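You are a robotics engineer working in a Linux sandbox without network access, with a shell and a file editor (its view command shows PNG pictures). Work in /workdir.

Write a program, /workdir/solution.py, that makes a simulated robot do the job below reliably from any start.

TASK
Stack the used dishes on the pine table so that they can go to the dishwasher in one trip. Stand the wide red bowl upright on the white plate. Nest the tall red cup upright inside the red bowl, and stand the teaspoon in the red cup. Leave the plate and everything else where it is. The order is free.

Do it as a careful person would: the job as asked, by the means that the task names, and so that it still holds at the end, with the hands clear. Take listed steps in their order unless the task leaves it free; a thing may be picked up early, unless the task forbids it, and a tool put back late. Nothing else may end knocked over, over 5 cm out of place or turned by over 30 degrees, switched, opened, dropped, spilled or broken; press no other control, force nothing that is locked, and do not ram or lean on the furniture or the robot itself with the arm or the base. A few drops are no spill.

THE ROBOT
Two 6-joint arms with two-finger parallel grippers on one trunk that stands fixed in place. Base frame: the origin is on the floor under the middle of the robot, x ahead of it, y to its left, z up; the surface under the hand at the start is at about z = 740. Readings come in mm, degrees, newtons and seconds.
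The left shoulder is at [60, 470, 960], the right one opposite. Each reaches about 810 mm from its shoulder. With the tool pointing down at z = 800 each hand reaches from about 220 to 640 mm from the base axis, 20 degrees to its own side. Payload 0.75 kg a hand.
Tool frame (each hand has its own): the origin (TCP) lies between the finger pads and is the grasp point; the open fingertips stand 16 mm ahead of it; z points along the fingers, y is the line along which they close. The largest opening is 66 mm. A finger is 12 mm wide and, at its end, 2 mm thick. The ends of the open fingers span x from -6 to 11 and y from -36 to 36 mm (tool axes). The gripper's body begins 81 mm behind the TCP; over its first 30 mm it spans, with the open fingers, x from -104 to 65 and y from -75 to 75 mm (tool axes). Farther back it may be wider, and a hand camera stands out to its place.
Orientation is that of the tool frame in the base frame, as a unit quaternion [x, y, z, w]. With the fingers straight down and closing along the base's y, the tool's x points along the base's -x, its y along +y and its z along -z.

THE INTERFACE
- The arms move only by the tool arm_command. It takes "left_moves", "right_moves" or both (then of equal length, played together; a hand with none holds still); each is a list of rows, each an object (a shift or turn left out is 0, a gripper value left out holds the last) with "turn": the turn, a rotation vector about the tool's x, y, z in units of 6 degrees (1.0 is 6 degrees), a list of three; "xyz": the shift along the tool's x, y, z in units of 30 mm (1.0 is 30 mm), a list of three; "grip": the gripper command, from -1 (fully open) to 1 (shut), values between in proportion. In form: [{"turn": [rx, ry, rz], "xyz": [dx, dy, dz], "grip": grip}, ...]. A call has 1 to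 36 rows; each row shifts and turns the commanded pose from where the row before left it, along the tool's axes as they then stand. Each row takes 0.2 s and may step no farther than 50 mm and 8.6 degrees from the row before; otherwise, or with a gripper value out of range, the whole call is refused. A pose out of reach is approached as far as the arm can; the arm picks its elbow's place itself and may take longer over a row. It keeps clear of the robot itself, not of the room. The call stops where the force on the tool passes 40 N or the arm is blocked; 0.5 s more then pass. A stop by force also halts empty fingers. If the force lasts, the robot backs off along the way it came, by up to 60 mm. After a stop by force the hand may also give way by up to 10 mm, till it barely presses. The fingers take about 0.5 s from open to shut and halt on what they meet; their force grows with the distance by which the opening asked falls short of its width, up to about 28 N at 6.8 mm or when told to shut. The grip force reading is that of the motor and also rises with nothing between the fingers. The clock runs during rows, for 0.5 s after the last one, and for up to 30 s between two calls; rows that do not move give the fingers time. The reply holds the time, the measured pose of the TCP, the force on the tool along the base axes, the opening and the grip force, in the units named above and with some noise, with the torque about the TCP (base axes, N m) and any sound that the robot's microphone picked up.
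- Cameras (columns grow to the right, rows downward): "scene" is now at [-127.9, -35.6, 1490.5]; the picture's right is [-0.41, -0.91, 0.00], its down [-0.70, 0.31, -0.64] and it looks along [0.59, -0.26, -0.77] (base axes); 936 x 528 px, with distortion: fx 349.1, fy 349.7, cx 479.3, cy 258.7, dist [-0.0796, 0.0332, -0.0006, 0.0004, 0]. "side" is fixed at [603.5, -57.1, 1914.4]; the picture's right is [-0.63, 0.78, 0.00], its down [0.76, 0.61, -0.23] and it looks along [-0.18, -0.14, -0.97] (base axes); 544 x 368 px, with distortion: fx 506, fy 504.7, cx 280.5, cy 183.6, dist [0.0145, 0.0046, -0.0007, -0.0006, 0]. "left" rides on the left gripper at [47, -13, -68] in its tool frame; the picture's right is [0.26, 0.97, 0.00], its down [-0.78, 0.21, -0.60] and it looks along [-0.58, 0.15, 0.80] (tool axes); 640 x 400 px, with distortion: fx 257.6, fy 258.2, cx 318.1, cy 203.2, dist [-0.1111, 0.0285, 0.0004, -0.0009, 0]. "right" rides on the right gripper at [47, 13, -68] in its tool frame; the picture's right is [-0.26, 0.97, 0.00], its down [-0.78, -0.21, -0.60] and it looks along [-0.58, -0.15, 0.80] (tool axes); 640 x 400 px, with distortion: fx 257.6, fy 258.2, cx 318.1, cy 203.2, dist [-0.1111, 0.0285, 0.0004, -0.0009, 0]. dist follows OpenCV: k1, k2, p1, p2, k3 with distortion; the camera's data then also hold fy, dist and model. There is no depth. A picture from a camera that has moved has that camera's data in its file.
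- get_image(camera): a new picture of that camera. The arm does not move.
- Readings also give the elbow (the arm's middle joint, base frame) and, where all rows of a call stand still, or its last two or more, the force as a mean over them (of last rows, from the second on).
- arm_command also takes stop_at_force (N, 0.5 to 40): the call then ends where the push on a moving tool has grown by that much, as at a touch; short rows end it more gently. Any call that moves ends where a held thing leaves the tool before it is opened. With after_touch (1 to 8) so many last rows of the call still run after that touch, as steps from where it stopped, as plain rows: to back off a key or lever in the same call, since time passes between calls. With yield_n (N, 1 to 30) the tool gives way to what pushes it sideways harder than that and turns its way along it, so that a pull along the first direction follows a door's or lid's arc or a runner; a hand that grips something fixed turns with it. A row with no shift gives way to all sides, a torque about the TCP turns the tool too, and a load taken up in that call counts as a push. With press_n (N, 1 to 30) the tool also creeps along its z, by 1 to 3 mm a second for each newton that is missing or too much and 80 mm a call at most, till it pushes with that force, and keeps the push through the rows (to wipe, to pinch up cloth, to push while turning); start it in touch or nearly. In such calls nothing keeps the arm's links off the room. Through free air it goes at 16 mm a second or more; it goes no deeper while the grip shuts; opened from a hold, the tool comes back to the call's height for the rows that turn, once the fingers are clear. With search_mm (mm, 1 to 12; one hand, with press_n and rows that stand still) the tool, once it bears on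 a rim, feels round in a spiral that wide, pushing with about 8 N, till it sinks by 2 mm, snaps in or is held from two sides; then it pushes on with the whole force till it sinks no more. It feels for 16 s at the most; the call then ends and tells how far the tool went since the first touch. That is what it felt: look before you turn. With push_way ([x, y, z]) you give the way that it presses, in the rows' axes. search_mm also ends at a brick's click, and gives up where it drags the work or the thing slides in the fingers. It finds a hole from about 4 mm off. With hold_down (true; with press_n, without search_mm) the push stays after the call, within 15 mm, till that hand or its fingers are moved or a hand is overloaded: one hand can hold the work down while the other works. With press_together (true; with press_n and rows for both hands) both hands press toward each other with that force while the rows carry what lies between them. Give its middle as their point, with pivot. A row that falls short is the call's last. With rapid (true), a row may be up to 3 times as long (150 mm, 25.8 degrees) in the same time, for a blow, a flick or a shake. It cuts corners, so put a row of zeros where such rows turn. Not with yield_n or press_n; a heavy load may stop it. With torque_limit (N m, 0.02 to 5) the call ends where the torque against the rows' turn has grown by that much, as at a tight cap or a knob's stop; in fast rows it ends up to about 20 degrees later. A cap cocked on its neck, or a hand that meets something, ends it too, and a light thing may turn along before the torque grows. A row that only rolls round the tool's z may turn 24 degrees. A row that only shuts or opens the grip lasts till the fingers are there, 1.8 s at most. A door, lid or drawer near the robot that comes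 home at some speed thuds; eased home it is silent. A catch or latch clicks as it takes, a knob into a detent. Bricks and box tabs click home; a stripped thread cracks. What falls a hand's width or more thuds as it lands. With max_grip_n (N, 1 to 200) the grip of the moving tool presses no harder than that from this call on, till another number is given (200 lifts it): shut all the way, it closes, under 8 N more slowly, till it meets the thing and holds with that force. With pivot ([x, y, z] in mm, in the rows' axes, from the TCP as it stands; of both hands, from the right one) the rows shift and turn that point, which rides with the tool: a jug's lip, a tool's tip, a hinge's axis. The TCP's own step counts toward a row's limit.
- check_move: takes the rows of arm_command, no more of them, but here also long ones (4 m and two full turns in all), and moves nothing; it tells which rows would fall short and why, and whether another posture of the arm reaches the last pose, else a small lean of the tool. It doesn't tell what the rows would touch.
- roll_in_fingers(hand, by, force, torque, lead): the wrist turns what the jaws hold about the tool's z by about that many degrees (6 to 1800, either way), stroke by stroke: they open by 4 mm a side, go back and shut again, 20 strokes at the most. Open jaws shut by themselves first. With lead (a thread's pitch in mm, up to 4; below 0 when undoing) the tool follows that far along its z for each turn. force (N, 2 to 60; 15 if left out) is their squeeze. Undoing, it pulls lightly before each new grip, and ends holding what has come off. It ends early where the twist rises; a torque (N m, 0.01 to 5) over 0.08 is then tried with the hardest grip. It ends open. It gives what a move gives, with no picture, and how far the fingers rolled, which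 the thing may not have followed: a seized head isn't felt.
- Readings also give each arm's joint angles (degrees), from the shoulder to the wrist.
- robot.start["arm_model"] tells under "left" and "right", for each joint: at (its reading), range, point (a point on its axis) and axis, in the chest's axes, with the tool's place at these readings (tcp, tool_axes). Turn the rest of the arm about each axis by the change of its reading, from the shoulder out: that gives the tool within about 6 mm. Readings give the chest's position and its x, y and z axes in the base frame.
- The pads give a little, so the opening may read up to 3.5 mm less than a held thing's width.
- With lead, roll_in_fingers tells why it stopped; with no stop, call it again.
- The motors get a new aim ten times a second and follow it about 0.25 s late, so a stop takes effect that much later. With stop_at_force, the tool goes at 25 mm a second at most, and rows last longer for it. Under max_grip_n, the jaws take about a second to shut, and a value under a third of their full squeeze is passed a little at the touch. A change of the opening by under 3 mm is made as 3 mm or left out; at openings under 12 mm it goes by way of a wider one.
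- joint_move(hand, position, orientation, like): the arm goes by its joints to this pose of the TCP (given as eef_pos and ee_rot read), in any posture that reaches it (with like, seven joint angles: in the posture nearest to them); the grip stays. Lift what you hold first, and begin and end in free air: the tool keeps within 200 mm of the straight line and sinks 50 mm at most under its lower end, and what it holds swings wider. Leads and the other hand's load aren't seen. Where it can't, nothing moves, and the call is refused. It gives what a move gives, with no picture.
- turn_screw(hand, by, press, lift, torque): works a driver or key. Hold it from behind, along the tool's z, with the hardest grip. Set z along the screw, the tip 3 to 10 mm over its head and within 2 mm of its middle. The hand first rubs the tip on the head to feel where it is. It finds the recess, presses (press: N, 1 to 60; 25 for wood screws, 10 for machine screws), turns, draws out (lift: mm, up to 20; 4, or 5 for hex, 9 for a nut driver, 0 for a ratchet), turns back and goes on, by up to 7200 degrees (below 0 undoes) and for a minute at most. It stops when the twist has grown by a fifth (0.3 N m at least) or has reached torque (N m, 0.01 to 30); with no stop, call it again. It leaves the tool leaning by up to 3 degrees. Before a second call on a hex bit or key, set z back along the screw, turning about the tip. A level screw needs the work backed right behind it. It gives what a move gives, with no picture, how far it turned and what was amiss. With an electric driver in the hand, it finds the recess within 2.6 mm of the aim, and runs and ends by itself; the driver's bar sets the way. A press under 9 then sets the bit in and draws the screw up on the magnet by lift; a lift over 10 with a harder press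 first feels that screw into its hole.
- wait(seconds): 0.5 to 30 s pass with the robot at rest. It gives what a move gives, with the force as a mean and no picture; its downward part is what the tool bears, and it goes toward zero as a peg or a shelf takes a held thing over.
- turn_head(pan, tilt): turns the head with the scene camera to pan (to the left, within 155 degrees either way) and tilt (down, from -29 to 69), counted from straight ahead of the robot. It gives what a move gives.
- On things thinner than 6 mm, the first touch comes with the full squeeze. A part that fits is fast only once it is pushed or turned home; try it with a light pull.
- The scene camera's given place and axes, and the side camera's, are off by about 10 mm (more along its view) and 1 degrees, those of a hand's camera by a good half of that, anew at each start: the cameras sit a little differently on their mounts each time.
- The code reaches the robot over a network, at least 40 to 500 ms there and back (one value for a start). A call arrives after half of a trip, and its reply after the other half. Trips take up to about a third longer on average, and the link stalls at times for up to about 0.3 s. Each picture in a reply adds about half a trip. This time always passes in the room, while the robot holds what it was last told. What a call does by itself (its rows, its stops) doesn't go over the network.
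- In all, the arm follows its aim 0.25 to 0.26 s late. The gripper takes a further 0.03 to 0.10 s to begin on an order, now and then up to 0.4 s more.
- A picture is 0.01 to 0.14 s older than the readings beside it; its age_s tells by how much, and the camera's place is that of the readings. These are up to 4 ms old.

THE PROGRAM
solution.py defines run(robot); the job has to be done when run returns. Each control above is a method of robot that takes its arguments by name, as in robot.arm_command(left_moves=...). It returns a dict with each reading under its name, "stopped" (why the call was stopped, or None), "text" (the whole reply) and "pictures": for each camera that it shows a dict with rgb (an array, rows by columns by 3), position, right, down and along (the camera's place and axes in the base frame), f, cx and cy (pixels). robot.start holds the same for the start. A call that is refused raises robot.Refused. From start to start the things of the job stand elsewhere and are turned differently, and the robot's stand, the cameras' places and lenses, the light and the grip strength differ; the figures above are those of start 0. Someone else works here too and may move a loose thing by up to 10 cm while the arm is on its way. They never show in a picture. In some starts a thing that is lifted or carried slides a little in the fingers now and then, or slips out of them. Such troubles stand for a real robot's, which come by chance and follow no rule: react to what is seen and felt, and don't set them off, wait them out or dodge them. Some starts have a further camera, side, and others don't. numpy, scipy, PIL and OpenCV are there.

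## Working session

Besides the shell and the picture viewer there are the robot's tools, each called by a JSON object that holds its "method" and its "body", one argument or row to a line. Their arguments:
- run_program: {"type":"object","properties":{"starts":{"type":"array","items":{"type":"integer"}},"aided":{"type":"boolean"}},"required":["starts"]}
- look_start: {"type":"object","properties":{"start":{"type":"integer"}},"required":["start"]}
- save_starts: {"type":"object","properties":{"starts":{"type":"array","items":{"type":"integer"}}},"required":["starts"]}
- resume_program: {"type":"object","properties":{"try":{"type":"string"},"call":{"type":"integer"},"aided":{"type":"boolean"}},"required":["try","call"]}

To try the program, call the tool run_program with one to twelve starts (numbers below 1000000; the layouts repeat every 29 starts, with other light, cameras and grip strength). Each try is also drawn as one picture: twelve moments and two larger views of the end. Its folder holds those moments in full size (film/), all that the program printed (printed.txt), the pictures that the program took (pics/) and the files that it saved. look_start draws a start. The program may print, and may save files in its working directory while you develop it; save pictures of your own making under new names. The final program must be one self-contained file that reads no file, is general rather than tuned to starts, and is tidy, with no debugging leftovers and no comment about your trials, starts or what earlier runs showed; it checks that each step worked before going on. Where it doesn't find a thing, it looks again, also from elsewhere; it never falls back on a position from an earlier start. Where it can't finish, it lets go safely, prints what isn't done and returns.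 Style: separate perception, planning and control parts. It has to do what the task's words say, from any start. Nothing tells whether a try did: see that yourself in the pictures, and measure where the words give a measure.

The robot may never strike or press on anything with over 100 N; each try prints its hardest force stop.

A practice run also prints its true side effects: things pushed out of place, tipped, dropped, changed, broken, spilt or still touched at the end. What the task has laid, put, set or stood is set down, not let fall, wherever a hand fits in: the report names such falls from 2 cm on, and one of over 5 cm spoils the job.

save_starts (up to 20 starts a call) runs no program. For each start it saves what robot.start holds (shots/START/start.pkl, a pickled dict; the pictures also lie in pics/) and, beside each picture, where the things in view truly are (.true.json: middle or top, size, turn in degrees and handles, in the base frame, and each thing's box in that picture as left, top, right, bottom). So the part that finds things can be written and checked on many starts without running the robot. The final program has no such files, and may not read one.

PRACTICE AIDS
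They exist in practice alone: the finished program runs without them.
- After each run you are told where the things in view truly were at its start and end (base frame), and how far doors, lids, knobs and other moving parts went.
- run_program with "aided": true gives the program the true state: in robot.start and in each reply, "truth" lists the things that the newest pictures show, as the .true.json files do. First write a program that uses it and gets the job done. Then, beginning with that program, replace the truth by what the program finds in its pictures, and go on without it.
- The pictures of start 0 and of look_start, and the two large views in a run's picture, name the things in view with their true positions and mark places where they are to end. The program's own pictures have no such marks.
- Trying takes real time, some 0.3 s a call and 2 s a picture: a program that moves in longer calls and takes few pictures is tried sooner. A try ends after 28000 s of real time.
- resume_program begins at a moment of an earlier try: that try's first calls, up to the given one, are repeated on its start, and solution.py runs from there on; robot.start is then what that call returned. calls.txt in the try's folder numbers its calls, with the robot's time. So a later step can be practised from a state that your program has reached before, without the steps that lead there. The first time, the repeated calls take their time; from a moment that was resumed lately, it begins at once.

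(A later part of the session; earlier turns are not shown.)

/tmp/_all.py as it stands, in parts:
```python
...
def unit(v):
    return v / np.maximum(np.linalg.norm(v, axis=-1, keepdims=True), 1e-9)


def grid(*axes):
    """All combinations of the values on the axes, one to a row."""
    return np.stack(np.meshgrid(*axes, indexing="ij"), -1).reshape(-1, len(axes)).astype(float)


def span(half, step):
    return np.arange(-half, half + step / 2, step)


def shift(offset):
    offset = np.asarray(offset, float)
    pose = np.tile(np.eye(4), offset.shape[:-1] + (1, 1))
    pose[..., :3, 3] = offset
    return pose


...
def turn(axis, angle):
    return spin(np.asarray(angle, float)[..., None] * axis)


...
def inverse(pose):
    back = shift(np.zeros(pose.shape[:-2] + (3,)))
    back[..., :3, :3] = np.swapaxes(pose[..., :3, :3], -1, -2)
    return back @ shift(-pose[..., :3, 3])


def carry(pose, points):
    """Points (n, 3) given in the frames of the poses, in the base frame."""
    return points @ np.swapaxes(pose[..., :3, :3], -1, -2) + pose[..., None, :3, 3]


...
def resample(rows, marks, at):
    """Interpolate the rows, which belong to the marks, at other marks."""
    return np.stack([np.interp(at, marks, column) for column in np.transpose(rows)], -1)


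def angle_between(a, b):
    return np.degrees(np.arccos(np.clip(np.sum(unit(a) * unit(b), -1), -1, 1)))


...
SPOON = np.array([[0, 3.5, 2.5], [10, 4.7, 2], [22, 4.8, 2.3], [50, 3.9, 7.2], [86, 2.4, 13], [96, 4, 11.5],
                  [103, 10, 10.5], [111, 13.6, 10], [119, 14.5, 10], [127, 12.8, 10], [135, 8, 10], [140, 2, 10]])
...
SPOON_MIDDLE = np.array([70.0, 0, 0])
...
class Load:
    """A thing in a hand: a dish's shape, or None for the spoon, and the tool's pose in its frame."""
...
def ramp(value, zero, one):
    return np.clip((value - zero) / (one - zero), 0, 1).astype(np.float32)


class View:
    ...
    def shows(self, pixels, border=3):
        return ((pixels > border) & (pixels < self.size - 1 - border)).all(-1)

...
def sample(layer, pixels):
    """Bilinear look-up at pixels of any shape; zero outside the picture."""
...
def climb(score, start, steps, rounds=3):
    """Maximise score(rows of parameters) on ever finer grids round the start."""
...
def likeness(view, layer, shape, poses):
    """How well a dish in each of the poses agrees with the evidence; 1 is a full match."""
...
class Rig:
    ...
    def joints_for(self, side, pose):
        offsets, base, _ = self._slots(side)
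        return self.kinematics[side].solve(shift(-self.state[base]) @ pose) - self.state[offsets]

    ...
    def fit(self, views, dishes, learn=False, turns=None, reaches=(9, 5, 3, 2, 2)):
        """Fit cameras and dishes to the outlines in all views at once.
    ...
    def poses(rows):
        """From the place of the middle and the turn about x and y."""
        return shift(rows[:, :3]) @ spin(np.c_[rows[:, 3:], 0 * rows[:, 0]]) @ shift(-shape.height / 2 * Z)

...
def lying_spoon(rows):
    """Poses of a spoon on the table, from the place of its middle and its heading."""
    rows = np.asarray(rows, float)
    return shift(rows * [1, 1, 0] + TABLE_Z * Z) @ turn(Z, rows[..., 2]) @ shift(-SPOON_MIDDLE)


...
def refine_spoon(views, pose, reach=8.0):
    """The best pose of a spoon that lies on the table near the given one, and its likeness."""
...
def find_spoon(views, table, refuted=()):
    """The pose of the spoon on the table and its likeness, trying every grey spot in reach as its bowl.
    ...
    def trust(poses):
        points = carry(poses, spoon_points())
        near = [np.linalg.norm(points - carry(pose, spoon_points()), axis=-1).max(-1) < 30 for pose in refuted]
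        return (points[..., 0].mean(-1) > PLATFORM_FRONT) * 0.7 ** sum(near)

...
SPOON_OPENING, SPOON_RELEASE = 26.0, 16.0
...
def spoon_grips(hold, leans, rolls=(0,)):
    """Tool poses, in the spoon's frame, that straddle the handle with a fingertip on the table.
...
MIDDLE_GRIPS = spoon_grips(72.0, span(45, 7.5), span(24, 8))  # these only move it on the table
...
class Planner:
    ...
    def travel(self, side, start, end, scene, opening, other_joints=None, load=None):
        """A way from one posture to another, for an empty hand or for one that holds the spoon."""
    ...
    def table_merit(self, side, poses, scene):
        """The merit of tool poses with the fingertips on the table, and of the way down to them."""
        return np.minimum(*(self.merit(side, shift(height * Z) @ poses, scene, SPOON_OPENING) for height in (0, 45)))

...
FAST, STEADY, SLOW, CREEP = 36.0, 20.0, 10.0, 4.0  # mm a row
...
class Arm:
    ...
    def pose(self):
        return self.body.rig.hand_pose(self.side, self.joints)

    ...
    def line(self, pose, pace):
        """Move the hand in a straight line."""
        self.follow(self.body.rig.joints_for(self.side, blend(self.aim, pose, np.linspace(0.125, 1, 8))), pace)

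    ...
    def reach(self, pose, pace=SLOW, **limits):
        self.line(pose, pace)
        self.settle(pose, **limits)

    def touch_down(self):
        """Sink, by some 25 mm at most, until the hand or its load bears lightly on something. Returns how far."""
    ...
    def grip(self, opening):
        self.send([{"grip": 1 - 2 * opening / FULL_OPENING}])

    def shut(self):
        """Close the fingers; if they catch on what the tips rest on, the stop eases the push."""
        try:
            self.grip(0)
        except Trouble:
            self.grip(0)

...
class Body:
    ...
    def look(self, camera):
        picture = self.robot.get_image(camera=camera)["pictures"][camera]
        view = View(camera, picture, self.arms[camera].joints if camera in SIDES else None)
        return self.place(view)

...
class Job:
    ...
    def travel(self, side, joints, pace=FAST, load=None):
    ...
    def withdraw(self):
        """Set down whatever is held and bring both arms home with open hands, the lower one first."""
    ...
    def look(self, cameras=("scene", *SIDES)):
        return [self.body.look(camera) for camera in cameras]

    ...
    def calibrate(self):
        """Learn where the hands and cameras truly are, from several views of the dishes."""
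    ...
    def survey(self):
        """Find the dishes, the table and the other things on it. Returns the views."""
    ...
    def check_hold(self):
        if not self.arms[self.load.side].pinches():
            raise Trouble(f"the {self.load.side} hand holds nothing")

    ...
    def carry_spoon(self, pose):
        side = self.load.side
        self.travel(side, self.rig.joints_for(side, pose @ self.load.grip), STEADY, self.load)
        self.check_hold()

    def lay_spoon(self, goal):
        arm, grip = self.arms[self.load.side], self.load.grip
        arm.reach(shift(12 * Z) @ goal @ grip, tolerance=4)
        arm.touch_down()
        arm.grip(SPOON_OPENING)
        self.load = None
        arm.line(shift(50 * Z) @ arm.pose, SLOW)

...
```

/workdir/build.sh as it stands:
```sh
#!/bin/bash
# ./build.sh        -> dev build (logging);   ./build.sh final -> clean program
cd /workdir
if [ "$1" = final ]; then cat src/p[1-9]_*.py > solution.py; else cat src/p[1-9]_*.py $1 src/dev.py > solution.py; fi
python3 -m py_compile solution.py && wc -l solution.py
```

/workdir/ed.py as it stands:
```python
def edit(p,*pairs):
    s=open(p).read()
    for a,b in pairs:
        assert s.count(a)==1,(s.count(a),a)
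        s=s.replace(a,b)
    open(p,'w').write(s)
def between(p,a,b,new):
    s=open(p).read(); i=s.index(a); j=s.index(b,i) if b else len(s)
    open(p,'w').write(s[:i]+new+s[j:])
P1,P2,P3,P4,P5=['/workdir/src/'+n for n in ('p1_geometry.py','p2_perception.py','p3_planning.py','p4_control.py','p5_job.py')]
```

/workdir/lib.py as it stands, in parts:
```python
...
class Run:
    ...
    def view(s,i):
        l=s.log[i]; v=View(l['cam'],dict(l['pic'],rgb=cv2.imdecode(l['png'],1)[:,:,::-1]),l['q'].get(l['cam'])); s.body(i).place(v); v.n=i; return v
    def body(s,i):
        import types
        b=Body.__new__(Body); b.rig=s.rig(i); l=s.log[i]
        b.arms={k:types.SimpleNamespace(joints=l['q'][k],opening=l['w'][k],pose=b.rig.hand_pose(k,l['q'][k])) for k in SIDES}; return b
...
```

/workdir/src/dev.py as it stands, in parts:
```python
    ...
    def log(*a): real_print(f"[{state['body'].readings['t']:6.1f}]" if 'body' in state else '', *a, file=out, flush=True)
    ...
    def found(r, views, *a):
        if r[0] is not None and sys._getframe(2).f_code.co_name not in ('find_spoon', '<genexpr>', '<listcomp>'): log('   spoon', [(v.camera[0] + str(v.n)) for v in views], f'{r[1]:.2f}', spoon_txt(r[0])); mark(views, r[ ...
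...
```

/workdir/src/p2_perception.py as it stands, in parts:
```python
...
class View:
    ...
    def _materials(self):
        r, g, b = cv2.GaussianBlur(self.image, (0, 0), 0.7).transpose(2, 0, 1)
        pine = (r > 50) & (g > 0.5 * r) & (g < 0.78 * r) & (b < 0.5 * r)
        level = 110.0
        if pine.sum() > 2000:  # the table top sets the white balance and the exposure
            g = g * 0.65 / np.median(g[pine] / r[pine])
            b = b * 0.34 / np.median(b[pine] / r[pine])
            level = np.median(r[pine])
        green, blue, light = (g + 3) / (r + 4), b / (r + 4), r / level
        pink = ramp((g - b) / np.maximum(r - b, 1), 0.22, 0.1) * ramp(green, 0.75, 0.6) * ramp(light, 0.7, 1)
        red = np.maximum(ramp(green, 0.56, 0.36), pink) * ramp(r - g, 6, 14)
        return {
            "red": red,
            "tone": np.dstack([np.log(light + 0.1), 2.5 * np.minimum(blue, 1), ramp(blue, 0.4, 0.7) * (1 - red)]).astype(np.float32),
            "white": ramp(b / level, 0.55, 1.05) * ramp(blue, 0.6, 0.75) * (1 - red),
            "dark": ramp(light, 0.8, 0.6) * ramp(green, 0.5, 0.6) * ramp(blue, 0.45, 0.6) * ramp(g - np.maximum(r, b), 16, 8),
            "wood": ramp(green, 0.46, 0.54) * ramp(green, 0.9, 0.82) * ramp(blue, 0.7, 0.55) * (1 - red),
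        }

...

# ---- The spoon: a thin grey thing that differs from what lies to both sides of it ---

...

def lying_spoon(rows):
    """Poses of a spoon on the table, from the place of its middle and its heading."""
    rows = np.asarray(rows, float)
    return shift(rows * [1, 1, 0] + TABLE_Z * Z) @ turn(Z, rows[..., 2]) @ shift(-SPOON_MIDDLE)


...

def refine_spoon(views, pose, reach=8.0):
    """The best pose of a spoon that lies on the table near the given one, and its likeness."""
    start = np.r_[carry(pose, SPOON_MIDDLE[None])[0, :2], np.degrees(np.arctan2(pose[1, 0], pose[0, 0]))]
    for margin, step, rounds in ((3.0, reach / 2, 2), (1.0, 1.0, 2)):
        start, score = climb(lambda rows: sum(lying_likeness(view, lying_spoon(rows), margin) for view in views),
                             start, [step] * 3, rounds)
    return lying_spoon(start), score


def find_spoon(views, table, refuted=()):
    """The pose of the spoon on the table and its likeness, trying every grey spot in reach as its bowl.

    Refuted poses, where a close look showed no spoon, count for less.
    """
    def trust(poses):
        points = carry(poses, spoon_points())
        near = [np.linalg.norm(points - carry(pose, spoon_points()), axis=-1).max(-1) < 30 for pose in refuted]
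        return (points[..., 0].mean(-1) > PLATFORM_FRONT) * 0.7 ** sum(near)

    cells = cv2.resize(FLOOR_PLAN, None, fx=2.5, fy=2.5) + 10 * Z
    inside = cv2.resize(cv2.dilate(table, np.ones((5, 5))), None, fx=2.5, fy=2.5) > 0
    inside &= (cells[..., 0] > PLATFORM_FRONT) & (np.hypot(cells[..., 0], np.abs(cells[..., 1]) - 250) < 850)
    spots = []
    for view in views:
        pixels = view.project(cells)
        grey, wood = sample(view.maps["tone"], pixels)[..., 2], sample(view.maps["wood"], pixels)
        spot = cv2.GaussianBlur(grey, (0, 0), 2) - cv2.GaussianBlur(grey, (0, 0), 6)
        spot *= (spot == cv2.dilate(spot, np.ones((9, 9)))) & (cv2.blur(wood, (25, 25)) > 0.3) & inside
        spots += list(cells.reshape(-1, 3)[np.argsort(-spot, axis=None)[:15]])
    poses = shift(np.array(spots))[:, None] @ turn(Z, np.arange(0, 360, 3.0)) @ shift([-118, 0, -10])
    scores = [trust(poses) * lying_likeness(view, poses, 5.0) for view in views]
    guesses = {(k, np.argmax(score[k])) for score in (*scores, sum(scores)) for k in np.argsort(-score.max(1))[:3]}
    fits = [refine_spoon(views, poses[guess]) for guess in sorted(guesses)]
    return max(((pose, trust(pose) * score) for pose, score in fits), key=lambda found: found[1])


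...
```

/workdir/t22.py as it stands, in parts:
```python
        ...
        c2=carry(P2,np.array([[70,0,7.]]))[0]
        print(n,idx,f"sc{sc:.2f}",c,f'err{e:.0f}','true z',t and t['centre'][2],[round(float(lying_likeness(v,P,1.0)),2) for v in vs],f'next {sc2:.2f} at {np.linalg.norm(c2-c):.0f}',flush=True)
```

View /workdir/v/a.png

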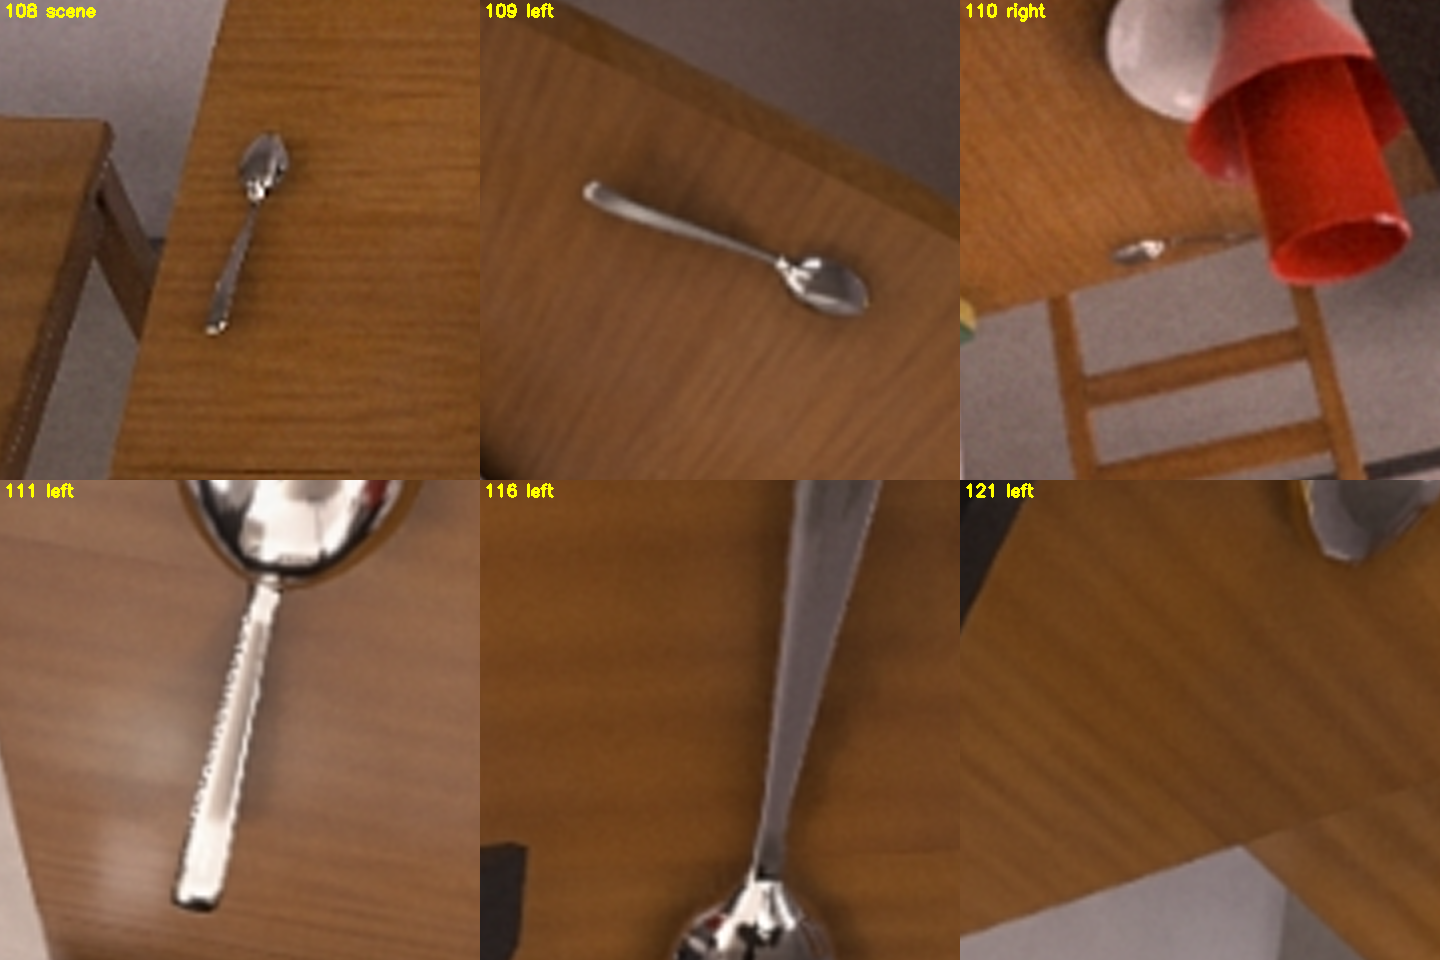

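```bash
cd /workdir && cp -r src src_bak_019 && python3 - <<'EOF'
from ed import *
edit(P2,('''        return {
            "red": red,
            "tone": np.dstack([np.log(light + 0.1), 2.5 * np.minimum(blue, 1), ramp(blue, 0.4, 0.7) * (1 - red)]).astype(np.float32),
''','''        steel = np.maximum(ramp(blue, 0.4, 0.7), ramp(light, 0.35, 0.15)) * (1 - red)
        return {
            "red": red,
            "tone": np.dstack([np.log(light + 0.1), 2.5 * np.minimum(blue, 1), steel]).astype(np.float32),
'''))
between(P2,'# ---- The spoon: a thin grey','def lying_spoon(rows)','''# ---- The spoon: a thin steel thing that differs from the even ground on both sides ---

def spoon_likeness(view, poses, margin):
    """How well a spoon in each of the poses agrees with a view; margin (mm) is the slack allowed."""
    x = np.r_[2:96:6, 100:139:4]
    half, z = resample(SPOON[:, 1:], SPOON[:, 0], x).T
    seen = inverse(view.pose) @ poses
    centres = carry(seen, np.c_[x, 0 * x, z])
    pixels = view.pixels(centres)
    along = unit(pixels[..., -1:, :] - pixels[..., :1, :])
    across = along[..., ::-1] * [1, -1]
    scale = view.focus[0] / np.maximum(centres[..., 2:], 1)
    width = np.abs(np.sum((view.pixels(carry(seen, np.c_[x, half, z])) - pixels) * across, -1, keepdims=True))
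    width = np.maximum(width, 0.3 * half[:, None] * scale)

    def tone(at):
        return sample(view.maps["tone"], at)

    def gap(a, b):
        return np.tanh(np.hypot(a[..., 0] - b[..., 0], a[..., 1] - b[..., 1]))

    def ground(edge, outward, scale):
        """The tone just outside an edge, and how even the ground is there."""
        near, far = (tone(edge + outward * ((margin + 3 * k) * scale + 1.5 * (k + 1))) for k in (0, 1))
        return near, ramp(gap(near, far), 0.9, 0.25)

    (left, left_even), (right, right_even) = (ground(pixels + sign * width * across, sign * across, scale) for sign in (-1, 1))
    inner = [tone(pixels + sign * 0.6 * width * across) for sign in (-1, 1)]
    sides = sum(a[..., 2] * np.minimum(gap(a, left), gap(a, right)) for a in inner) / 2 * np.minimum(left_even, right_even)
    tips, tip_scale, outward = pixels[..., [0, -1], :], scale[..., [0, -1], :], along * [[-1], [1]]
    beyond, even = ground(tips + 2 * tip_scale * outward, outward, tip_scale)
    ends = tone(tips)[..., 2] * gap(tone(tips), beyond) * even
    weights = np.concatenate([view.shows(pixels, 6), 1.5 * view.shows(tips, 6)], -1)
    return np.sum(np.concatenate([sides, ends], -1) * weights, -1) / np.maximum(weights.sum(-1), 0.7 * len(x))


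''')
between(P2,'def refine_spoon(','def find_spoon(','''def refine_spoon(views, pose, reach, judge=spoon_likeness):
    """The best pose of a spoon that lies on the table within reach (mm, degrees) of the given one, and its likeness."""
    def score(margin):
        return lambda rows: sum(judge(view, lying_spoon(rows), margin) for view in views)

    row = np.r_[carry(pose, SPOON_MIDDLE[None])[0, :2], np.degrees(np.arctan2(pose[1, 0], pose[0, 0]))]
    rows = row + grid(*[span(reach, 3)] * 3)
    row = rows[np.argmax(score(3.0)(rows))]
    for margin, step in ((2.0, 1.5), (0.7, 1.0)):
        row, value = climb(score(margin), row, [step] * 3, 2)
    return lying_spoon(row), value


def turned_round(pose):
    return pose @ shift(2 * SPOON_MIDDLE) @ turn(Z, 180)


''')
edit(P2,('''    fits = [refine_spoon(views, poses[guess]) for guess in sorted(guesses)]
    return max(((pose, trust(pose) * score) for pose, score in fits), key=lambda found: found[1])
''','''    fits = [refine_spoon(views, poses[guess], 9, lying_likeness) for guess in sorted(guesses)]
    fits += [refine_spoon(views, turned_round(pose), 12, lying_likeness) for pose, _ in sorted(fits, key=lambda fit: -fit[1])[:3]]
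    return max(((pose, trust(pose) * score) for pose, score in fits), key=lambda found: found[1])
'''))
EOF
sed -i 's/lying_likeness(v,P,1.0)/lying_likeness(v,P,0.7)/' t22.py
(python3 t22.py 014 > /tmp/a1.txt; python3 t22.py 013 >> /tmp/a1.txt) & python3 t22.py 015 > /tmp/a2.txt; wait; cat /tmp/a1.txt /tmp/a2.txt | cut -c1-170
```

```text
014_start10 [48, 49, 50] sc1.18 [378.  138.8 747. ] err4 true z 747.0 [0.43, 0.5, 0.26] next 0.83 at 0
014_start10 [62, 63, 64] sc0.41 [685.2 264.9 747. ] err520 true z 838.0 [0.12, 0.06, 0.24] next 0.41 at 0
014_start11 [48, 49, 50] sc1.03 [377.7 226.8 747. ] err1 true z 747.0 [0.43, 0.52, 0.09] next 0.72 at 0
014_start11 [65, 66, 67] sc0.39 [820.5 171.2 747. ] err556 true z 838.0 [0.21, 0.1, 0.08] next 0.39 at 0
014_start12 [31, 32, 33] sc1.32 [489.3  56.3 747. ] err6 true z 747.0 [0.53, 0.33, 0.45] next 0.92 at 0
014_start12 [53, 54, 55] sc1.31 [489.2  57.  747. ] err6 true z 747.0 [0.5, 0.34, 0.47] next 0.92 at 0
014_start12 [58, 59, 60] sc1.45 [413.8  -2.2 747. ] err5 true z 747.0 [0.58, 0.35, 0.53] next 1.02 at 0
014_start12 [75, 76, 77] sc0.43 [740.7 267.1 747. ] err696 true z 836.0 [0.13, 0.06, 0.24] next 0.43 at 0
014_start7 [48, 49, 50] sc1.26 [315.5 212.8 747. ] err5 true z 747.0 [0.51, 0.58, 0.17] next 0.88 at 0
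014_start7 [53, 54, 55] sc0.98 [371.9 120.  747. ] err5 true z 747.0 [0.52, 0.46, 0.0] next 0.68 at 0
014_start7 [61, 62, 63] sc0.44 [721.3 326.9 747. ] err587 true z 826.0 [0.07, 0.07, 0.3] next 0.44 at 0
014_start7 [70, 71, 72] sc0.45 [ 632.2 -804.1  747. ] err772 true z 826.0 [0.3, 0.15, 0.0] next 0.45 at 0
014_start8 [45, 46, 47] sc1.15 [353.4 285.1 747. ] err8 true z 747.0 [0.49, 0.66, 0.0] next 0.81 at 0
014_start8 [50, 51, 52] sc1.13 [414.1 282.2 747. ] err8 true z 747.0 [0.49, 0.63, 0.01] next 0.80 at 0
014_start8 [64, 65, 66] sc0.46 [783.8 379.9 747. ] err597 true z 838.0 [0.11, 0.07, 0.28] next 0.46 at 0
013_start4 [57, 58, 59] sc1.11 [322.1 166.6 747. ] err4 true z 747.0 [0.41, 0.33, 0.37] next 0.83 at 92
013_start4 [76, 77, 78] sc1.14 [322.4 166.1 747. ] err3 true z 747.0 [0.42, 0.3, 0.42] next 0.84 at 92
013_start4 [95, 96, 97] sc1.01 [321.9 165.8 747. ] err4 true z 747.0 [0.42, 0.31, 0.28] next 0.85 at 91
013_start4 [100, 101, 102] sc1.06 [367.2 118.  747. ] err6 true z 747.0 [0.44, 0.44, 0.17] next 0.74 at 0
013_start6 [45, 46, 47] sc0.93 [278.3 182.2 747. ] err3 true z 747.0 [0.41, 0.48, 0.04] next 0.65 at 0
013_start6 [50, 51, 52] sc0.84 [292.   78.4 747. ] err4 true z 747.0 [0.62, 0.2, 0.02] next 0.59 at 0
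013_start6 [70, 71, 72] sc0.43 [630.5 223.  747. ] err553 true z 837.0 [0.13, 0.11, 0.19] next 0.43 at 0
013_start6 [75, 76, 77] sc0.40 [680.8 214.7 747. ] err579 true z 837.0 [0.1, 0.05, 0.25] next 0.40 at 0
013_start7 [51, 52, 53] sc1.37 [315.5 212.1 747. ] err5 true z 747.0 [0.53, 0.56, 0.28] next 0.96 at 0
013_start7 [56, 57, 58] sc0.42 [725.6 320.  747. ] err822 true z 8.0 [0.13, 0.06, 0.23] next 0.42 at 0
013_start7 [61, 62, 63] sc0.44 [ 638.5 -805.6  747. ] err1482 true z 8.0 [0.3, 0.14, 0.0] next 0.44 at 0
013_start7 [66, 67, 68] sc0.45 [ 641.2 -805.6  747. ] err1482 true z 8.0 [0.31, 0.14, 0.0] next 0.45 at 0
015_start14 [31, 32, 33] sc1.35 [397.  341.9 747. ] err6 true z 747.0 [0.45, 0.67, 0.24] next 0.95 at 0
015_start14 [53, 54, 55] sc1.14 [397.  342.2 747. ] err6 true z 747.0 [0.44, 0.69, 0.0] next 0.80 at 0
015_start14 [61, 62, 63] sc0.56 [ 230.  -330.3  747. ] err389 true z 839.0 [0.0, 0.56, 0.0] next 0.56 at 0
015_start15 [57, 58, 59] sc0.85 [484.8  39.4 747. ] err9 true z 747.0 [0.45, 0.33, 0.07] next 0.59 at 0
015_start15 [79, 80, 81] sc1.11 [482.3  40.1 747. ] err6 true z 747.0 [0.45, 0.27, 0.38] next 0.78 at 0
015_start15 [84, 85, 86] sc1.23 [332.5 -45.  747. ] err5 true z 747.0 [0.57, 0.14, 0.52] next 0.86 at 0
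015_start15 [92, 93, 94] sc0.34 [252.3 -35.4 747. ] err325 true z 839.0 [0.0, 0.03, 0.31] next 0.34 at 0
015_start17 [51, 52, 53] sc1.07 [311.4  59.4 747. ] err6 true z 747.0 [0.46, 0.52, 0.08] next 0.75 at 0
015_start18 [48, 49, 50] sc1.34 [366.3  42.4 747. ] err5 true z 747.0 [0.49, 0.37, 0.48] next 0.94 at 0
015_start18 [56, 57, 58] sc0.41 [231.5  41.6 747. ] err383 true z 839.0 [0.0, 0.03, 0.38] next 0.41 at 0
015_start19 [48, 49, 50] sc1.20 [309.  108.6 747. ] err5 true z 747.0 [0.57, 0.6, 0.03] next 0.84 at 0
015_start19 [53, 54, 55] sc1.27 [412.2 200.  747. ] err5 true z 747.0 [0.53, 0.53, 0.22] next 0.89 at 0
015_start19 [64, 65, 66] sc0.51 [ 645.7 -799.8  747. ] err749 true z 840.0 [0.34, 0.17, 0.0] next 0.51 at 0
015_start21 [33, 34, 35] sc1.22 [375.1 194.6 747. ] err5 true z 747.0 [0.43, 0.48, 0.3] next 0.85 at 0
015_start21 [55, 56, 57] sc1.04 [375.  194.2 747. ] err6 true z 747.0 [0.43, 0.57, 0.03] next 0.72 at 0
015_start21 [63, 64, 65] sc0.47 [ 226.8 -438.6  747. ] err360 true z 840.0 [0.0, 0.47, 0.0] next 0.47 at 0
015_start22 [51, 52, 53] sc0.74 [336.2 154.2 747. ] err1 true z 747.0 [0.48, 0.25, 0.0] next 0.57 at 91
015_start22 [54, 55, 56] sc0.75 [336.  154.4 747. ] err1 true z 747.0 [0.47, 0.28, 0.0] next 0.55 at 91
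015_start22 [57, 58, 59] sc0.75 [336.1 154.5 747. ] err1 true z 747.0 [0.48, 0.27, 0.0] next 0.56 at 91
015_start22 [60, 61, 62] sc0.72 [336.6 154.2 747. ] err1 true z 747.0 [0.48, 0.24, 0.0] next 0.55 at 91
015_start24 [48, 49, 50] sc1.18 [346.   45.8 747. ] err3 true z 747.0 [0.59, 0.55, 0.04] next 0.83 at 0
015_start24 [53, 54, 55] sc1.03 [292.  -27.6 747. ] err3 true z 747.0 [0.59, 0.44, 0.0] next 0.72 at 0
015_start24 [61, 62, 63] sc0.41 [735.9 266.5 747. ] err635 true z 840.0 [0.07, 0.04, 0.29] next 0.41 at 0
015_start25 [48, 49, 50] sc0.77 [323.   78.6 747. ] err1 true z 747.0 [0.55, 0.22, 0.0] next 0.54 at 0
015_start25 [53, 54, 55] sc1.17 [448.9 198.8 747. ] err2 true z 747.0 [0.41, 0.53, 0.23] next 0.82 at 0
015_start25 [61, 62, 63] sc0.40 [227.  115.4 747. ] err294 true z 840.0 [0.0, 0.17, 0.24] next 0.40 at 0
015_start26 [45, 46, 47] sc0.78 [672.  213.5 747. ] err2 true z 747.0 [0.36, 0.43, 0.0] next 0.64 at 92
015_start26 [50, 51, 52] sc1.21 [ 327.3 -160.4  747. ] err4 true z 747.0 [0.52, 0.53, 0.16] next 0.85 at 0
015_start26 [61, 62, 63] sc0.44 [ 782.8 -530.1  747. ] err616 true z 837.0 [0.18, 0.26, 0.0] next 0.44 at 0
015_start27 [48, 49, 50] sc0.94 [355.8  59.2 747. ] err4 true z 747.0 [0.47, 0.32, 0.14] next 0.66 at 0
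015_start27 [62, 63, 64] sc0.41 [726.9 239.4 747. ] err601 true z 839.0 [0.16, 0.14, 0.1] next 0.41 at 0
015_start9 [21, 22, 23] sc1.27 [307.1  76.7 747. ] err5 true z 747.0 [0.51, 0.55, 0.21] next 0.89 at 0
015_start9 [28, 29, 30] sc1.29 [306.7  76.4 747. ] err5 true z 747.0 [0.51, 0.57, 0.21] next 0.90 at 0
015_start9 [35, 36, 37] sc1.28 [306.7  76.1 747. ] err5 true z 747.0 [0.52, 0.56, 0.2] next 0.89 at 0
015_start9 [42, 43, 44] sc1.25 [307.1  76.5 747. ] err5 true z 747.0 [0.52, 0.54, 0.19] next 0.88 at 0Traceback (most recent call last):
  File "/workdir/t22.py", line 12, in <module>
    cal=[i for i in range(sv[0][0]) if r.log[i]['cam']!='scene']
                          ~~^^^
IndexError: list index out of range
```

```bash
cd /workdir && cat t21.py; python3 t21.py 2>&1 | cut -c1-200 | tail -40
```

```text
# held-spoon regression
from lib import *
for d in sorted(glob.glob('runs/01[45]*')):
    n=d.split('/')[1]; r=Run(n); g0=None
    for idx,line in r.groups('held'):
        vs=[r.view(i) for i in idx]
        for v in vs: v.pose=r.log[v.n]['pose']
        l=r.log[idx[0]]
        if g0 is None: g0=l['grip']
        side=[s for s in SIDES if s!=vs[1].camera][0]
        t=r.truth(idx[1])['teaspoon']; cup=dict(l['dishes'])['cup']; off=cup[:3,3]+73*cup[:3,2]-r.truth(idx[1])['cup']['centre']
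        def err(P): return carry(P,np.array([[70,0,7.]]))[0]-t['centre']-off
        g,sc=find_held_spoon(vs,l['tool'],g0,l['w'][side])
        print(n,idx,f"w{l['w'][side]:.1f} sc{sc:.2f} new",err(l['tool']@inverse(g)),'old',err(l['spoon']),'nominal',err(l['tool']@inverse(g0)),'chg',rotvec_of(g0@inverse(g)),'view.y',round(abs(unit(vs[1].eye-t['centre'])@l['tool'][:3,1]),2))
014_start10 [53, 55] w8.1 sc0.40 new [ 0.9  1.7 -0.5] old [-0.4 -2.   8.5] nominal [-1.4 -0.2 -2.4] chg [-0.   1.  -2.5] view.y 0.13
014_start11 [53, 55] w8.1 sc0.34 new [ 0.6  2.5 -3.5] old [0.6 0.9 2. ] nominal [-4.  -0.2 -1.9] chg [-179.8    3.1   -6.3] view.y 0.94
014_start11 [56, 58] w8.1 sc0.47 new [  3.7  -0.5 -11.6] old [-0.8 -0.2  1.5] nominal [-4.3 -0.9 -2.9] chg [-179.9   -1.6    4.7] view.y 0.97
014_start12 [63, 64] w8.1 sc0.61 new [ 0.9  1.1 -1.2] old [0.6 0.1 0.3] nominal [ 1.7  1.6 -1. ] chg [0.  3.  0.5] view.y 0.36
014_start12 [66, 67] w8.1 sc0.74 new [-0.4  1.2 -1.6] old [-0.2 -0.   1.9] nominal [ 0.9  1.9 -2. ] chg [0.  3.5 0. ] view.y 0.51
014_start7 [58, 59] w8.1 sc0.45 new [ 0.6 -1.2  2.3] old [ 1.2 -0.2 14.4] nominal [ 3.1 -9.4  3.2] chg [180.    0.   -3.1] view.y 0.21
014_start8 [55, 57] w7.8 sc0.37 new [ 1.5  0.6 -1.4] old [ 2.2 -1.   3.3] nominal [ 0.   3.7 -2.2] chg [-179.9    1.6   -3.1] view.y 0.28
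015_start14 [58, 60] w8.1 sc0.43 new [3.3 1.8 1.9] old [3.3 1.7 2.2] nominal [ 4.3 -1.1  0.7] chg [0.  1.5 0. ] view.y 0.21
015_start15 [89, 90] w7.9 sc0.46 new [ 0.2  0.9 -2.4] old [ 0.4 -0.2 -1.6] nominal [ 1.4  0.8 -4.4] chg [0. 5. 0.] view.y 0.41
015_start17 [56, 58] w7.7 sc0.46 new [-1.7  6.2 -2.9] old [  5.4 -16.6   6.8] nominal [-4.5  8.2 -1.6] chg [-0.1  3.5 -2. ] view.y 0.46
015_start18 [53, 54] w8.0 sc0.54 new [ 1.4  0.  -2.1] old [ 1.2 -1.3 -1.7] nominal [ 1.6  0.7 -1.9] chg [0.  3.5 0.5] view.y 0.37
015_start19 [58, 60] w8.1 sc0.46 new [0.  0.9 0.5] old [0.5 2.2 1.4] nominal [ 0.4  0.3 -0.7] chg [0.  2.5 0.5] view.y 0.12
015_start19 [61, 63] w8.1 sc0.41 new [1.6 1.2 0.7] old [0.5 0.6 1.4] nominal [ 0.   0.5 -1.1] chg [-0.  3. -1.] view.y 0.07
015_start21 [60, 62] w8.0 sc0.52 new [ 1.7  1.9 -0.5] old [1.9 1.7 1.3] nominal [-0.2  1.7 -1. ] chg [0.  2.5 0.5] view.y 0.36
015_start24 [58, 60] w7.8 sc0.53 new [1.6 1.8 1.3] old [2.2 1.6 1.7] nominal [3.  1.3 1.9] chg [0.  0.  0.5] view.y 0.63
015_start25 [58, 60] w8.0 sc0.42 new [2.  2.6 5.1] old [2.  2.8 3.8] nominal [1.9 3.3 0.7] chg [180.   -0.    1.6] view.y 0.15
015_start26 [55, 56] w1.9 sc0.49 new [ 0.  -0.6 -2.7] old [-1.4 -4.7 -4.1] nominal [ 3.9  1.9 -4.6] chg [89.6  1.2  8.2] view.y 0.82
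015_start26 [58, 59] w1.9 sc0.32 new [-3.  -4.7 -4.6] old [-2.2 -8.4 -6.1] nominal [ 3.4 -1.2 -5.5] chg [-89.9  -4.3  -4.3] view.y 0.99
015_start27 [53, 54] w7.8 sc0.24 new [-0.3  1.2 -2.6] old [ 0.7 -6.8 -6.3] nominal [-1.4  3.4 -4. ] chg [0.1 7.5 1. ] view.y 0.76
015_start27 [56, 57] w7.8 sc0.49 new [-1.6  1.1 -2.6] old [ 3.3 -1.1 -8.5] nominal [-1.4  4.  -5.2] chg [0.  9.5 0.5] view.y 0.73
015_start27 [59, 60] w7.8 sc0.51 new [-0.8  1.9 -1.9] old [-0.5  1.6 -3.1] nominal [-2.2  4.3 -3.7] chg [0.1 9.  1. ] view.y 0.77
015_start9 [93, 95] w8.2 sc0.52 new [-0.1 -0.3 -1. ] old [-0.   1.2 -0.1] nominal [-0.7  1.2 -0.2] chg [0.  1.5 0. ] view.y 0.49
015_start9 [96, 98] w8.2 sc0.56 new [-0.3  0.3 -0.8] old [ 0.2 -0.6 -0. ] nominal [-0.7  0.9  0.4] chg [0.  1.5 0.5] view.y 0.31
```

```bash
cd /workdir && cat > src/x5.py <<'EOF'


def dev_hooks(wrap, log, LOG, state):
    def work(self):
        self.withdraw(); self.calibrate(); self.survey()
        side = 'left'; arm = self.arms[side]
        home = lying_spoon([430, 170, 0])
        def true_spoon():
            self.look(('scene',))
            return [t for t in state['truth'] if t['name'] == 'teaspoon'][0]
        variants = ['cur', 'press', 'press32'] * 5
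        for trial in range(26):
            if not variants: break
            try:
                self.load = None
                if arm.opening < 15: arm.grip(30)
                t = true_spoon(); log('TRUE', t)
                if t['centre'][2] < 700: break
                self.scene.spoon = lying_spoon([*t['centre'][:2], t['yaw']])
                hold = 32.0 if variants[0].endswith('32') else 18.0
                grips = spoon_grips(hold, (35,))
                merits = self.planner.table_merit(side, self.scene.spoon @ grips, self.scene)
                far = merits.max() < 3 or np.linalg.norm(self.scene.spoon[:3, 3] - home[:3, 3]) > 90
                if far:
                    m = np.minimum(self.planner.table_merit(side, self.scene.spoon @ MIDDLE_GRIPS, self.scene), self.planner.table_merit(side, home @ MIDDLE_GRIPS, self.scene))
                    m = np.minimum(m, 10) - 0.1 * angle_between(MIDDLE_GRIPS[:, :3, 2], -Z)
                    g = MIDDLE_GRIPS[np.argmax(m)]; v = 'middle'
                else:
                    v = variants.pop(0); g = grips[np.argmax(merits)]
                log('TRIAL', v, 'flip', np.argmax(merits))
                self.travel(side, self.rig.joints_for(side, self.scene.spoon @ shift(45 * Z) @ g))
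                arm.grip(40)
                self.scene.spoon, _ = refine_spoon(self.look([side]), self.scene.spoon, 9)
                arm.grip(SPOON_OPENING); arm.reach(shift(8 * Z) @ self.scene.spoon @ g, tolerance=3)
                arm.touch_down()
                self.load = Load(side, None, g)
                if v in ('cur', 'middle'):
                    arm.line(shift(6 * Z) @ arm.aim, CREEP); arm.shut()
                else:
                    arm.grip(14); arm.touch_down(); arm.shut()
                w = arm.opening
                self.check_hold(); arm.line(shift(45 * Z) @ arm.pose, SLOW); self.check_hold()
                log('LIFTED', w, arm.opening, true_spoon())
                if far:
                    self.carry_spoon(shift(45 * Z) @ home)
                else:
                    arm.line(shift(120 * Z) @ home @ turn(Y, 40) @ g, STEADY); log('UP', arm.opening, true_spoon())
                    arm.line(shift(120 * Z) @ home @ g, STEADY); arm.line(shift(45 * Z) @ home @ g, STEADY)
                self.check_hold(); self.lay_spoon(home); log('RESULT ok', v, w)
            except (Trouble, self.body.robot.Refused) as e:
                log('RESULT', v, w, str(e)[:80])
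                self.load = None
                arm.grip(30); arm.line(shift(40 * Z) @ arm.pose, SLOW)
    Job.work = work
EOF
./build.sh src/x5.py
```

```text
2025 solution.py
```

{"method": "run_program", "body": {
  "starts": [61,74],
  "aided": true
}}

```text
start 61: the program ran to its end; ended at 514 s after 365 calls; force stops 0; side effects: none; picture: runs/020_start61/film.png
truly, at the start (base frame, mm): red bowl middle [587.0, 52.0, 785.0], turned 122.0 degrees; side plate middle [287.0, 4.0, 750.0], turned -162.0 degrees; red cup middle [497.0, -200.0, 813.0], turned 109.0 degrees; teaspoon middle [319.0, 227.0, 747.0], turned -10.0 degrees
truly, at the end (base frame, mm): red bowl middle [587.0, 52.0, 785.0], turned 122.0 degrees; side plate middle [287.0, 4.0, 750.0], turned -162.0 degrees; red cup middle [497.0, -200.0, 813.0], turned 109.0 degrees; teaspoon middle [438.0, 171.0, 747.0], turned 1.0 degrees; sponge middle [655.0, 260.0, 756.0]; milk jug middle [815.0, 201.0, 790.0], turned -80.0 degrees

start 74: the program ran to its end; ended at 569 s after 376 calls; force stops 2, the hardest at 40 N; side effects: none; picture: runs/020_start74/film.png
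truly, at the start (base frame, mm): red bowl middle [566.0, 231.0, 785.0], turned -179.0 degrees; side plate middle [390.0, 18.0, 750.0], turned -92.0 degrees; red cup middle [587.0, -166.0, 813.0], turned 78.0 degrees; teaspoon middle [424.0, 257.0, 747.0], turned -79.0 degrees
truly, at the end (base frame, mm): red bowl middle [566.0, 231.0, 785.0], turned -179.0 degrees; side plate middle [390.0, 18.0, 750.0], turned -92.0 degrees; red cup middle [587.0, -166.0, 813.0], turned 78.0 degrees; teaspoon middle [426.0, 173.0, 747.0], turned 0.0 degrees; sponge middle [705.0, 260.0, 756.0]
```

```bash
cd /workdir && for s in 61 74; do grep -E "RESULT|TROUBLE" runs/020_start$s/out.txt | cut -c1-120; done; grep -E "LIFTED|UP " runs/020_start61/out.txt | cut -c1-150 | head -12
```

```text
[  58.0] RESULT ok middle 4.8
[  88.3] RESULT ok cur 8.0
[ 118.8] RESULT ok press 8.0
[ 151.0] RESULT ok press32 7.4
[ 178.8] RESULT ok cur 8.0
[ 210.6] RESULT ok press 8.0
[ 243.0] RESULT ok press32 7.4
[ 271.7] RESULT ok cur 8.0
[ 303.4] RESULT ok press 8.0
[ 323.0] TROUBLE the left arm stopped: stopped in row 9 (left hand): the held thing left the tool; the commanded pose is
[ 323.0] RESULT press32 7.4 the left arm stopped: stopped in row 9 (left hand): the held thing left the tool
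[ 356.5] RESULT ok cur 7.7
[ 389.1] RESULT ok press 7.4
[ 421.8] RESULT ok press32 7.0
[ 449.6] RESULT ok cur 7.4
[ 481.9] RESULT ok press 8.0
[ 514.3] RESULT ok press32 7.7
[  54.5] TROUBLE the left arm stopped: stopped in row 5 (left hand): the held thing left the tool; the commanded pose is
[  54.5] RESULT middle 4.9 the left arm stopped: stopped in row 5 (left hand): the held thing left the tool
[  98.2] RESULT ok middle 4.9
[ 133.3] RESULT ok cur 7.6
[ 164.6] TROUBLE the left arm stopped: stopped in row 1 (left hand): the force on the tool passed its limit at 40 N (the
[ 164.6] RESULT press 7.4 the left arm stopped: stopped in row 1 (left hand): the force on the tool passed
[ 201.8] RESULT ok press32 7.0
[ 231.7] RESULT ok cur 8.0
[ 264.9] RESULT ok press 8.0
[ 297.7] RESULT ok press32 7.4
[ 327.9] RESULT ok cur 8.0
[ 361.5] RESULT ok press 8.0
[ 395.2] RESULT ok press32 7.3
[ 425.9] RESULT ok cur 8.0
[ 435.3] TROUBLE the left arm stopped: stopped in row 1 (left hand): the force on the tool passed its limit at 40 N (the
[ 435.3] RESULT press 8.0 the left arm stopped: stopped in row 1 (left hand): the force on the tool passed
[ 471.4] RESULT ok press32 7.3
[ 501.2] RESULT ok cur 8.0
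[ 534.7] RESULT ok press 8.0
[ 569.2] RESULT ok press32 7.2
[  46.0] LIFTED 4.8 4.8 {'name': 'teaspoon', 'centre': [314.0, 231.0, 782.0], 'size': [140.0, 29.0, 14.0], 'yaw': -9.0, 'tilt': 4, 'foot_top_z': [773.
[  73.6] LIFTED 8.0 8.0 {'name': 'teaspoon', 'centre': [428.0, 172.0, 779.0], 'size': [140.0, 29.0, 14.0], 'yaw': 0.0, 'tilt': 6, 'foot_top_z': [770.0
[  76.5] UP 8.0 {'name': 'teaspoon', 'centre': [416.0, 171.0, 812.0], 'size': [140.0, 29.0, 14.0], 'yaw': 1.0, 'tilt': 46, 'foot_top_z': [756.0, 867.0
[ 104.0] LIFTED 8.0 8.0 {'name': 'teaspoon', 'centre': [431.0, 170.0, 782.0], 'size': [140.0, 29.0, 14.0], 'yaw': -1.0, 'tilt': 2, 'foot_top_z': [774.
[ 107.2] UP 8.0 {'name': 'teaspoon', 'centre': [420.0, 170.0, 819.0], 'size': [140.0, 29.0, 14.0], 'yaw': 1.0, 'tilt': 40, 'foot_top_z': [768.0, 870.0
[ 135.3] LIFTED 7.4 7.4 {'name': 'teaspoon', 'centre': [431.0, 169.0, 781.0], 'size': [140.0, 29.0, 14.0], 'yaw': 1.0, 'tilt': 0, 'foot_top_z': [773.0
[ 138.5] UP 7.4 {'name': 'teaspoon', 'centre': [421.0, 169.0, 819.0], 'size': [140.0, 29.0, 14.0], 'yaw': 1.0, 'tilt': 39, 'foot_top_z': [769.0, 869.0
[ 164.2] LIFTED 8.0 8.0 {'name': 'teaspoon', 'centre': [433.0, 174.0, 780.0], 'size': [140.0, 29.0, 14.0], 'yaw': 0.0, 'tilt': 5, 'foot_top_z': [771.0
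[ 167.2] UP 8.0 {'name': 'teaspoon', 'centre': [417.0, 174.0, 813.0], 'size': [140.0, 29.0, 14.0], 'yaw': 2.0, 'tilt': 45, 'foot_top_z': [758.0, 869.0
[ 194.9] LIFTED 8.0 8.0 {'name': 'teaspoon', 'centre': [431.0, 169.0, 784.0], 'size': [140.0, 29.0, 14.0], 'yaw': -1.0, 'tilt': 4, 'foot_top_z': [776.
[ 198.1] UP 8.0 {'name': 'teaspoon', 'centre': [421.0, 173.0, 821.0], 'size': [140.0, 29.0, 14.0], 'yaw': 2.0, 'tilt': 39, 'foot_top_z': [771.0, 872.0
[ 226.6] LIFTED 7.4 7.4 {'name': 'teaspoon', 'centre': [431.0, 172.0, 781.0], 'size': [140.0, 29.0, 14.0], 'yaw': 1.0, 'tilt': 4, 'foot_top_z': [772.0
```

```bash
cd /workdir && grep -E "TRIAL|grip 0 |touch \[" runs/020_start61/out.txt | grep -A3 "TRIAL cur" | cut -c1-130 | grep -v "^--" | head -24; grep -E "TROUBLE" -B6 runs/020_start74/out.txt | cut -c1-330 | sed -n 1,24p
```

```text
[  58.0] TRIAL cur flip 0
[  69.7]    touch [371.4 171.2 759.4] [-3.0, 2.2, 11.1] tips 741.1
[  71.9]    left grip 0 -> 8.0 33.0 [369.5 171.6 759.6] F [2.2, -1.8, -0.1]
[  84.8]    touch [370.3 171.9 759.1] [-5.0, 5.7, 10.9] tips 740.9
[ 151.0] TRIAL cur flip 0
[ 160.3]    touch [375.  171.2 759.8] [-4.0, 3.3, 12.7] tips 741.4
[ 162.5]    left grip 0 -> 8.0 33.4 [374.8 171.8 759.9] F [2.6, -2.8, 2.1]
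[ 175.4]    touch [370.8 172.7 759.5] [-7.2, 7.2, 12.7] tips 741.2
[ 243.0] TRIAL cur flip 0
[ 252.8]    touch [370.7 172.1 759.5] [-5.0, 5.5, 10.5] tips 741.2
[ 255.0]    left grip 0 -> 8.0 32.4 [370.1 172.9 759.7] F [1.9, 0.4, 0.6]
[ 268.1]    touch [369.9 172.  759.8] [-5.8, 5.8, 7.8] tips 741.5
[ 326.6] TRIAL cur flip 0
[ 337.3]    touch [345.3 186.7 759.1] [-3.9, 3.8, 13.7] tips 740.8
[ 339.5]    left grip 0 -> 7.7 32.5 [344.6 186.8 759.5] F [-0.2, -0.2, 0.7]
[ 352.6]    touch [371.7 169.6 765.7] [-1.7, 2.5, 6.4] tips 747.4
[ 421.8] TRIAL cur flip 0
[ 430.9]    touch [373.7 178.5 759.1] [-9.0, 13.0, 13.3] tips 740.8
[ 433.0]    left grip 0 -> 7.4 33.2 [373.9 178.2 759.9] F [-3.0, 3.2, 1.7]
[ 446.2]    touch [371.3 171.5 759.4] [-5.6, 7.4, 8.4] tips 741.1
[  44.5]    left grip 26.0 -> 26.0 0.0 [426.7 257.3 810.6] F [-1.0, 0.7, 5.1]
[  46.0]       l pace10 at [427.6 256.2 775.5] off [ 4.3 -4.5 11.5] 1.6deg F [3.3, -2.1, 6.2] w 26.0
[  47.2]       l pace10 at [424.5 259.6 765.5] off [ 1.3 -1.2  1.5] 0.4deg F [-2.6, 2.0, 3.8] w 26.0
[  49.6]    touch [424.1 259.9 756.6] [-1.3, 1.7, 13.8] tips 740.6
[  50.8]       l pace4 at [424.4 260.3 756.7] off [ 1.2 -0.4 -1.5] 0.3deg F [0.3, -0.6, 3.5] w 26.2
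[  52.0]    left grip 0 -> 4.9 33.2 [423.4 260.  756.9] F [-6.1, 1.7, 4.0]
[  54.5] TROUBLE the left arm stopped: stopped in row 5 (left hand): the held thing left the tool; the commanded pose is now the measured one
--
[ 157.1]       l pace20 at [374.5 170.6 871.5] off [ 2.4  0.6 -6.8] 1.5deg F [8.2, -13.2, -4.7] w 7.4
[ 158.6]       l pace20 at [375.9 166.7 810.9] off [ 3.8 -3.3  7.7] 0.7deg F [0.5, -2.5, 4.9] w 7.4
[ 158.6] lay_spoon
[ 160.3]       l pace10 at [373.8 167.2 777.7] off [ 1.7 -2.8  7.4] 0.5deg F [-1.9, 0.5, 5.8] w 7.4
[ 161.2]       l pace10 at [374.5 168.8 772.8] off [ 2.4 -1.2  2.5] 0.7deg F [0.8, -2.8, 5.1] w 7.4
[ 163.6]    touch [373.2 171.1 759.2] [-5.6, 5.8, 11.9] tips 741.0
[ 164.6] TROUBLE the left arm stopped: stopped in row 1 (left hand): the force on the tool passed its limit at 40 N (the readings are from after the stop); the commanded pose is now the measured one
--
[ 425.9] TRIAL press flip 0
[ 428.5]    left grip 40 -> 40.0 0.0 [373.1 169.1 801.3] F [6.0, -8.2, -4.5]
[ 428.5]    spoon ['l56'] 0.58 [429.8 170.2 747. ] yaw 0 z 742 err[ 0.8 -0.8  0. ] T(0.0, 0, [740.0, 754.0])
[ 430.1]    left grip 26.0 -> 26.0 0.1 [372.5 169.8 800.8] F [2.2, -0.1, -4.7]
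[ 431.9]       l pace10 at [373.2 169.6 768.2] off [ 1.4 -0.6  1.9] 0.6deg F [-4.6, 2.8, 6.8] w 26.0
[ 434.3]    touch [373.  170.4 759.7] [-9.3, 9.8, 14.1] tips 741.3
[ 435.3] TROUBLE the left arm stopped: stopped in row 1 (left hand): the force on the tool passed its limit at 40 N (the readings are from after the stop); the commanded pose is now the measured one
```

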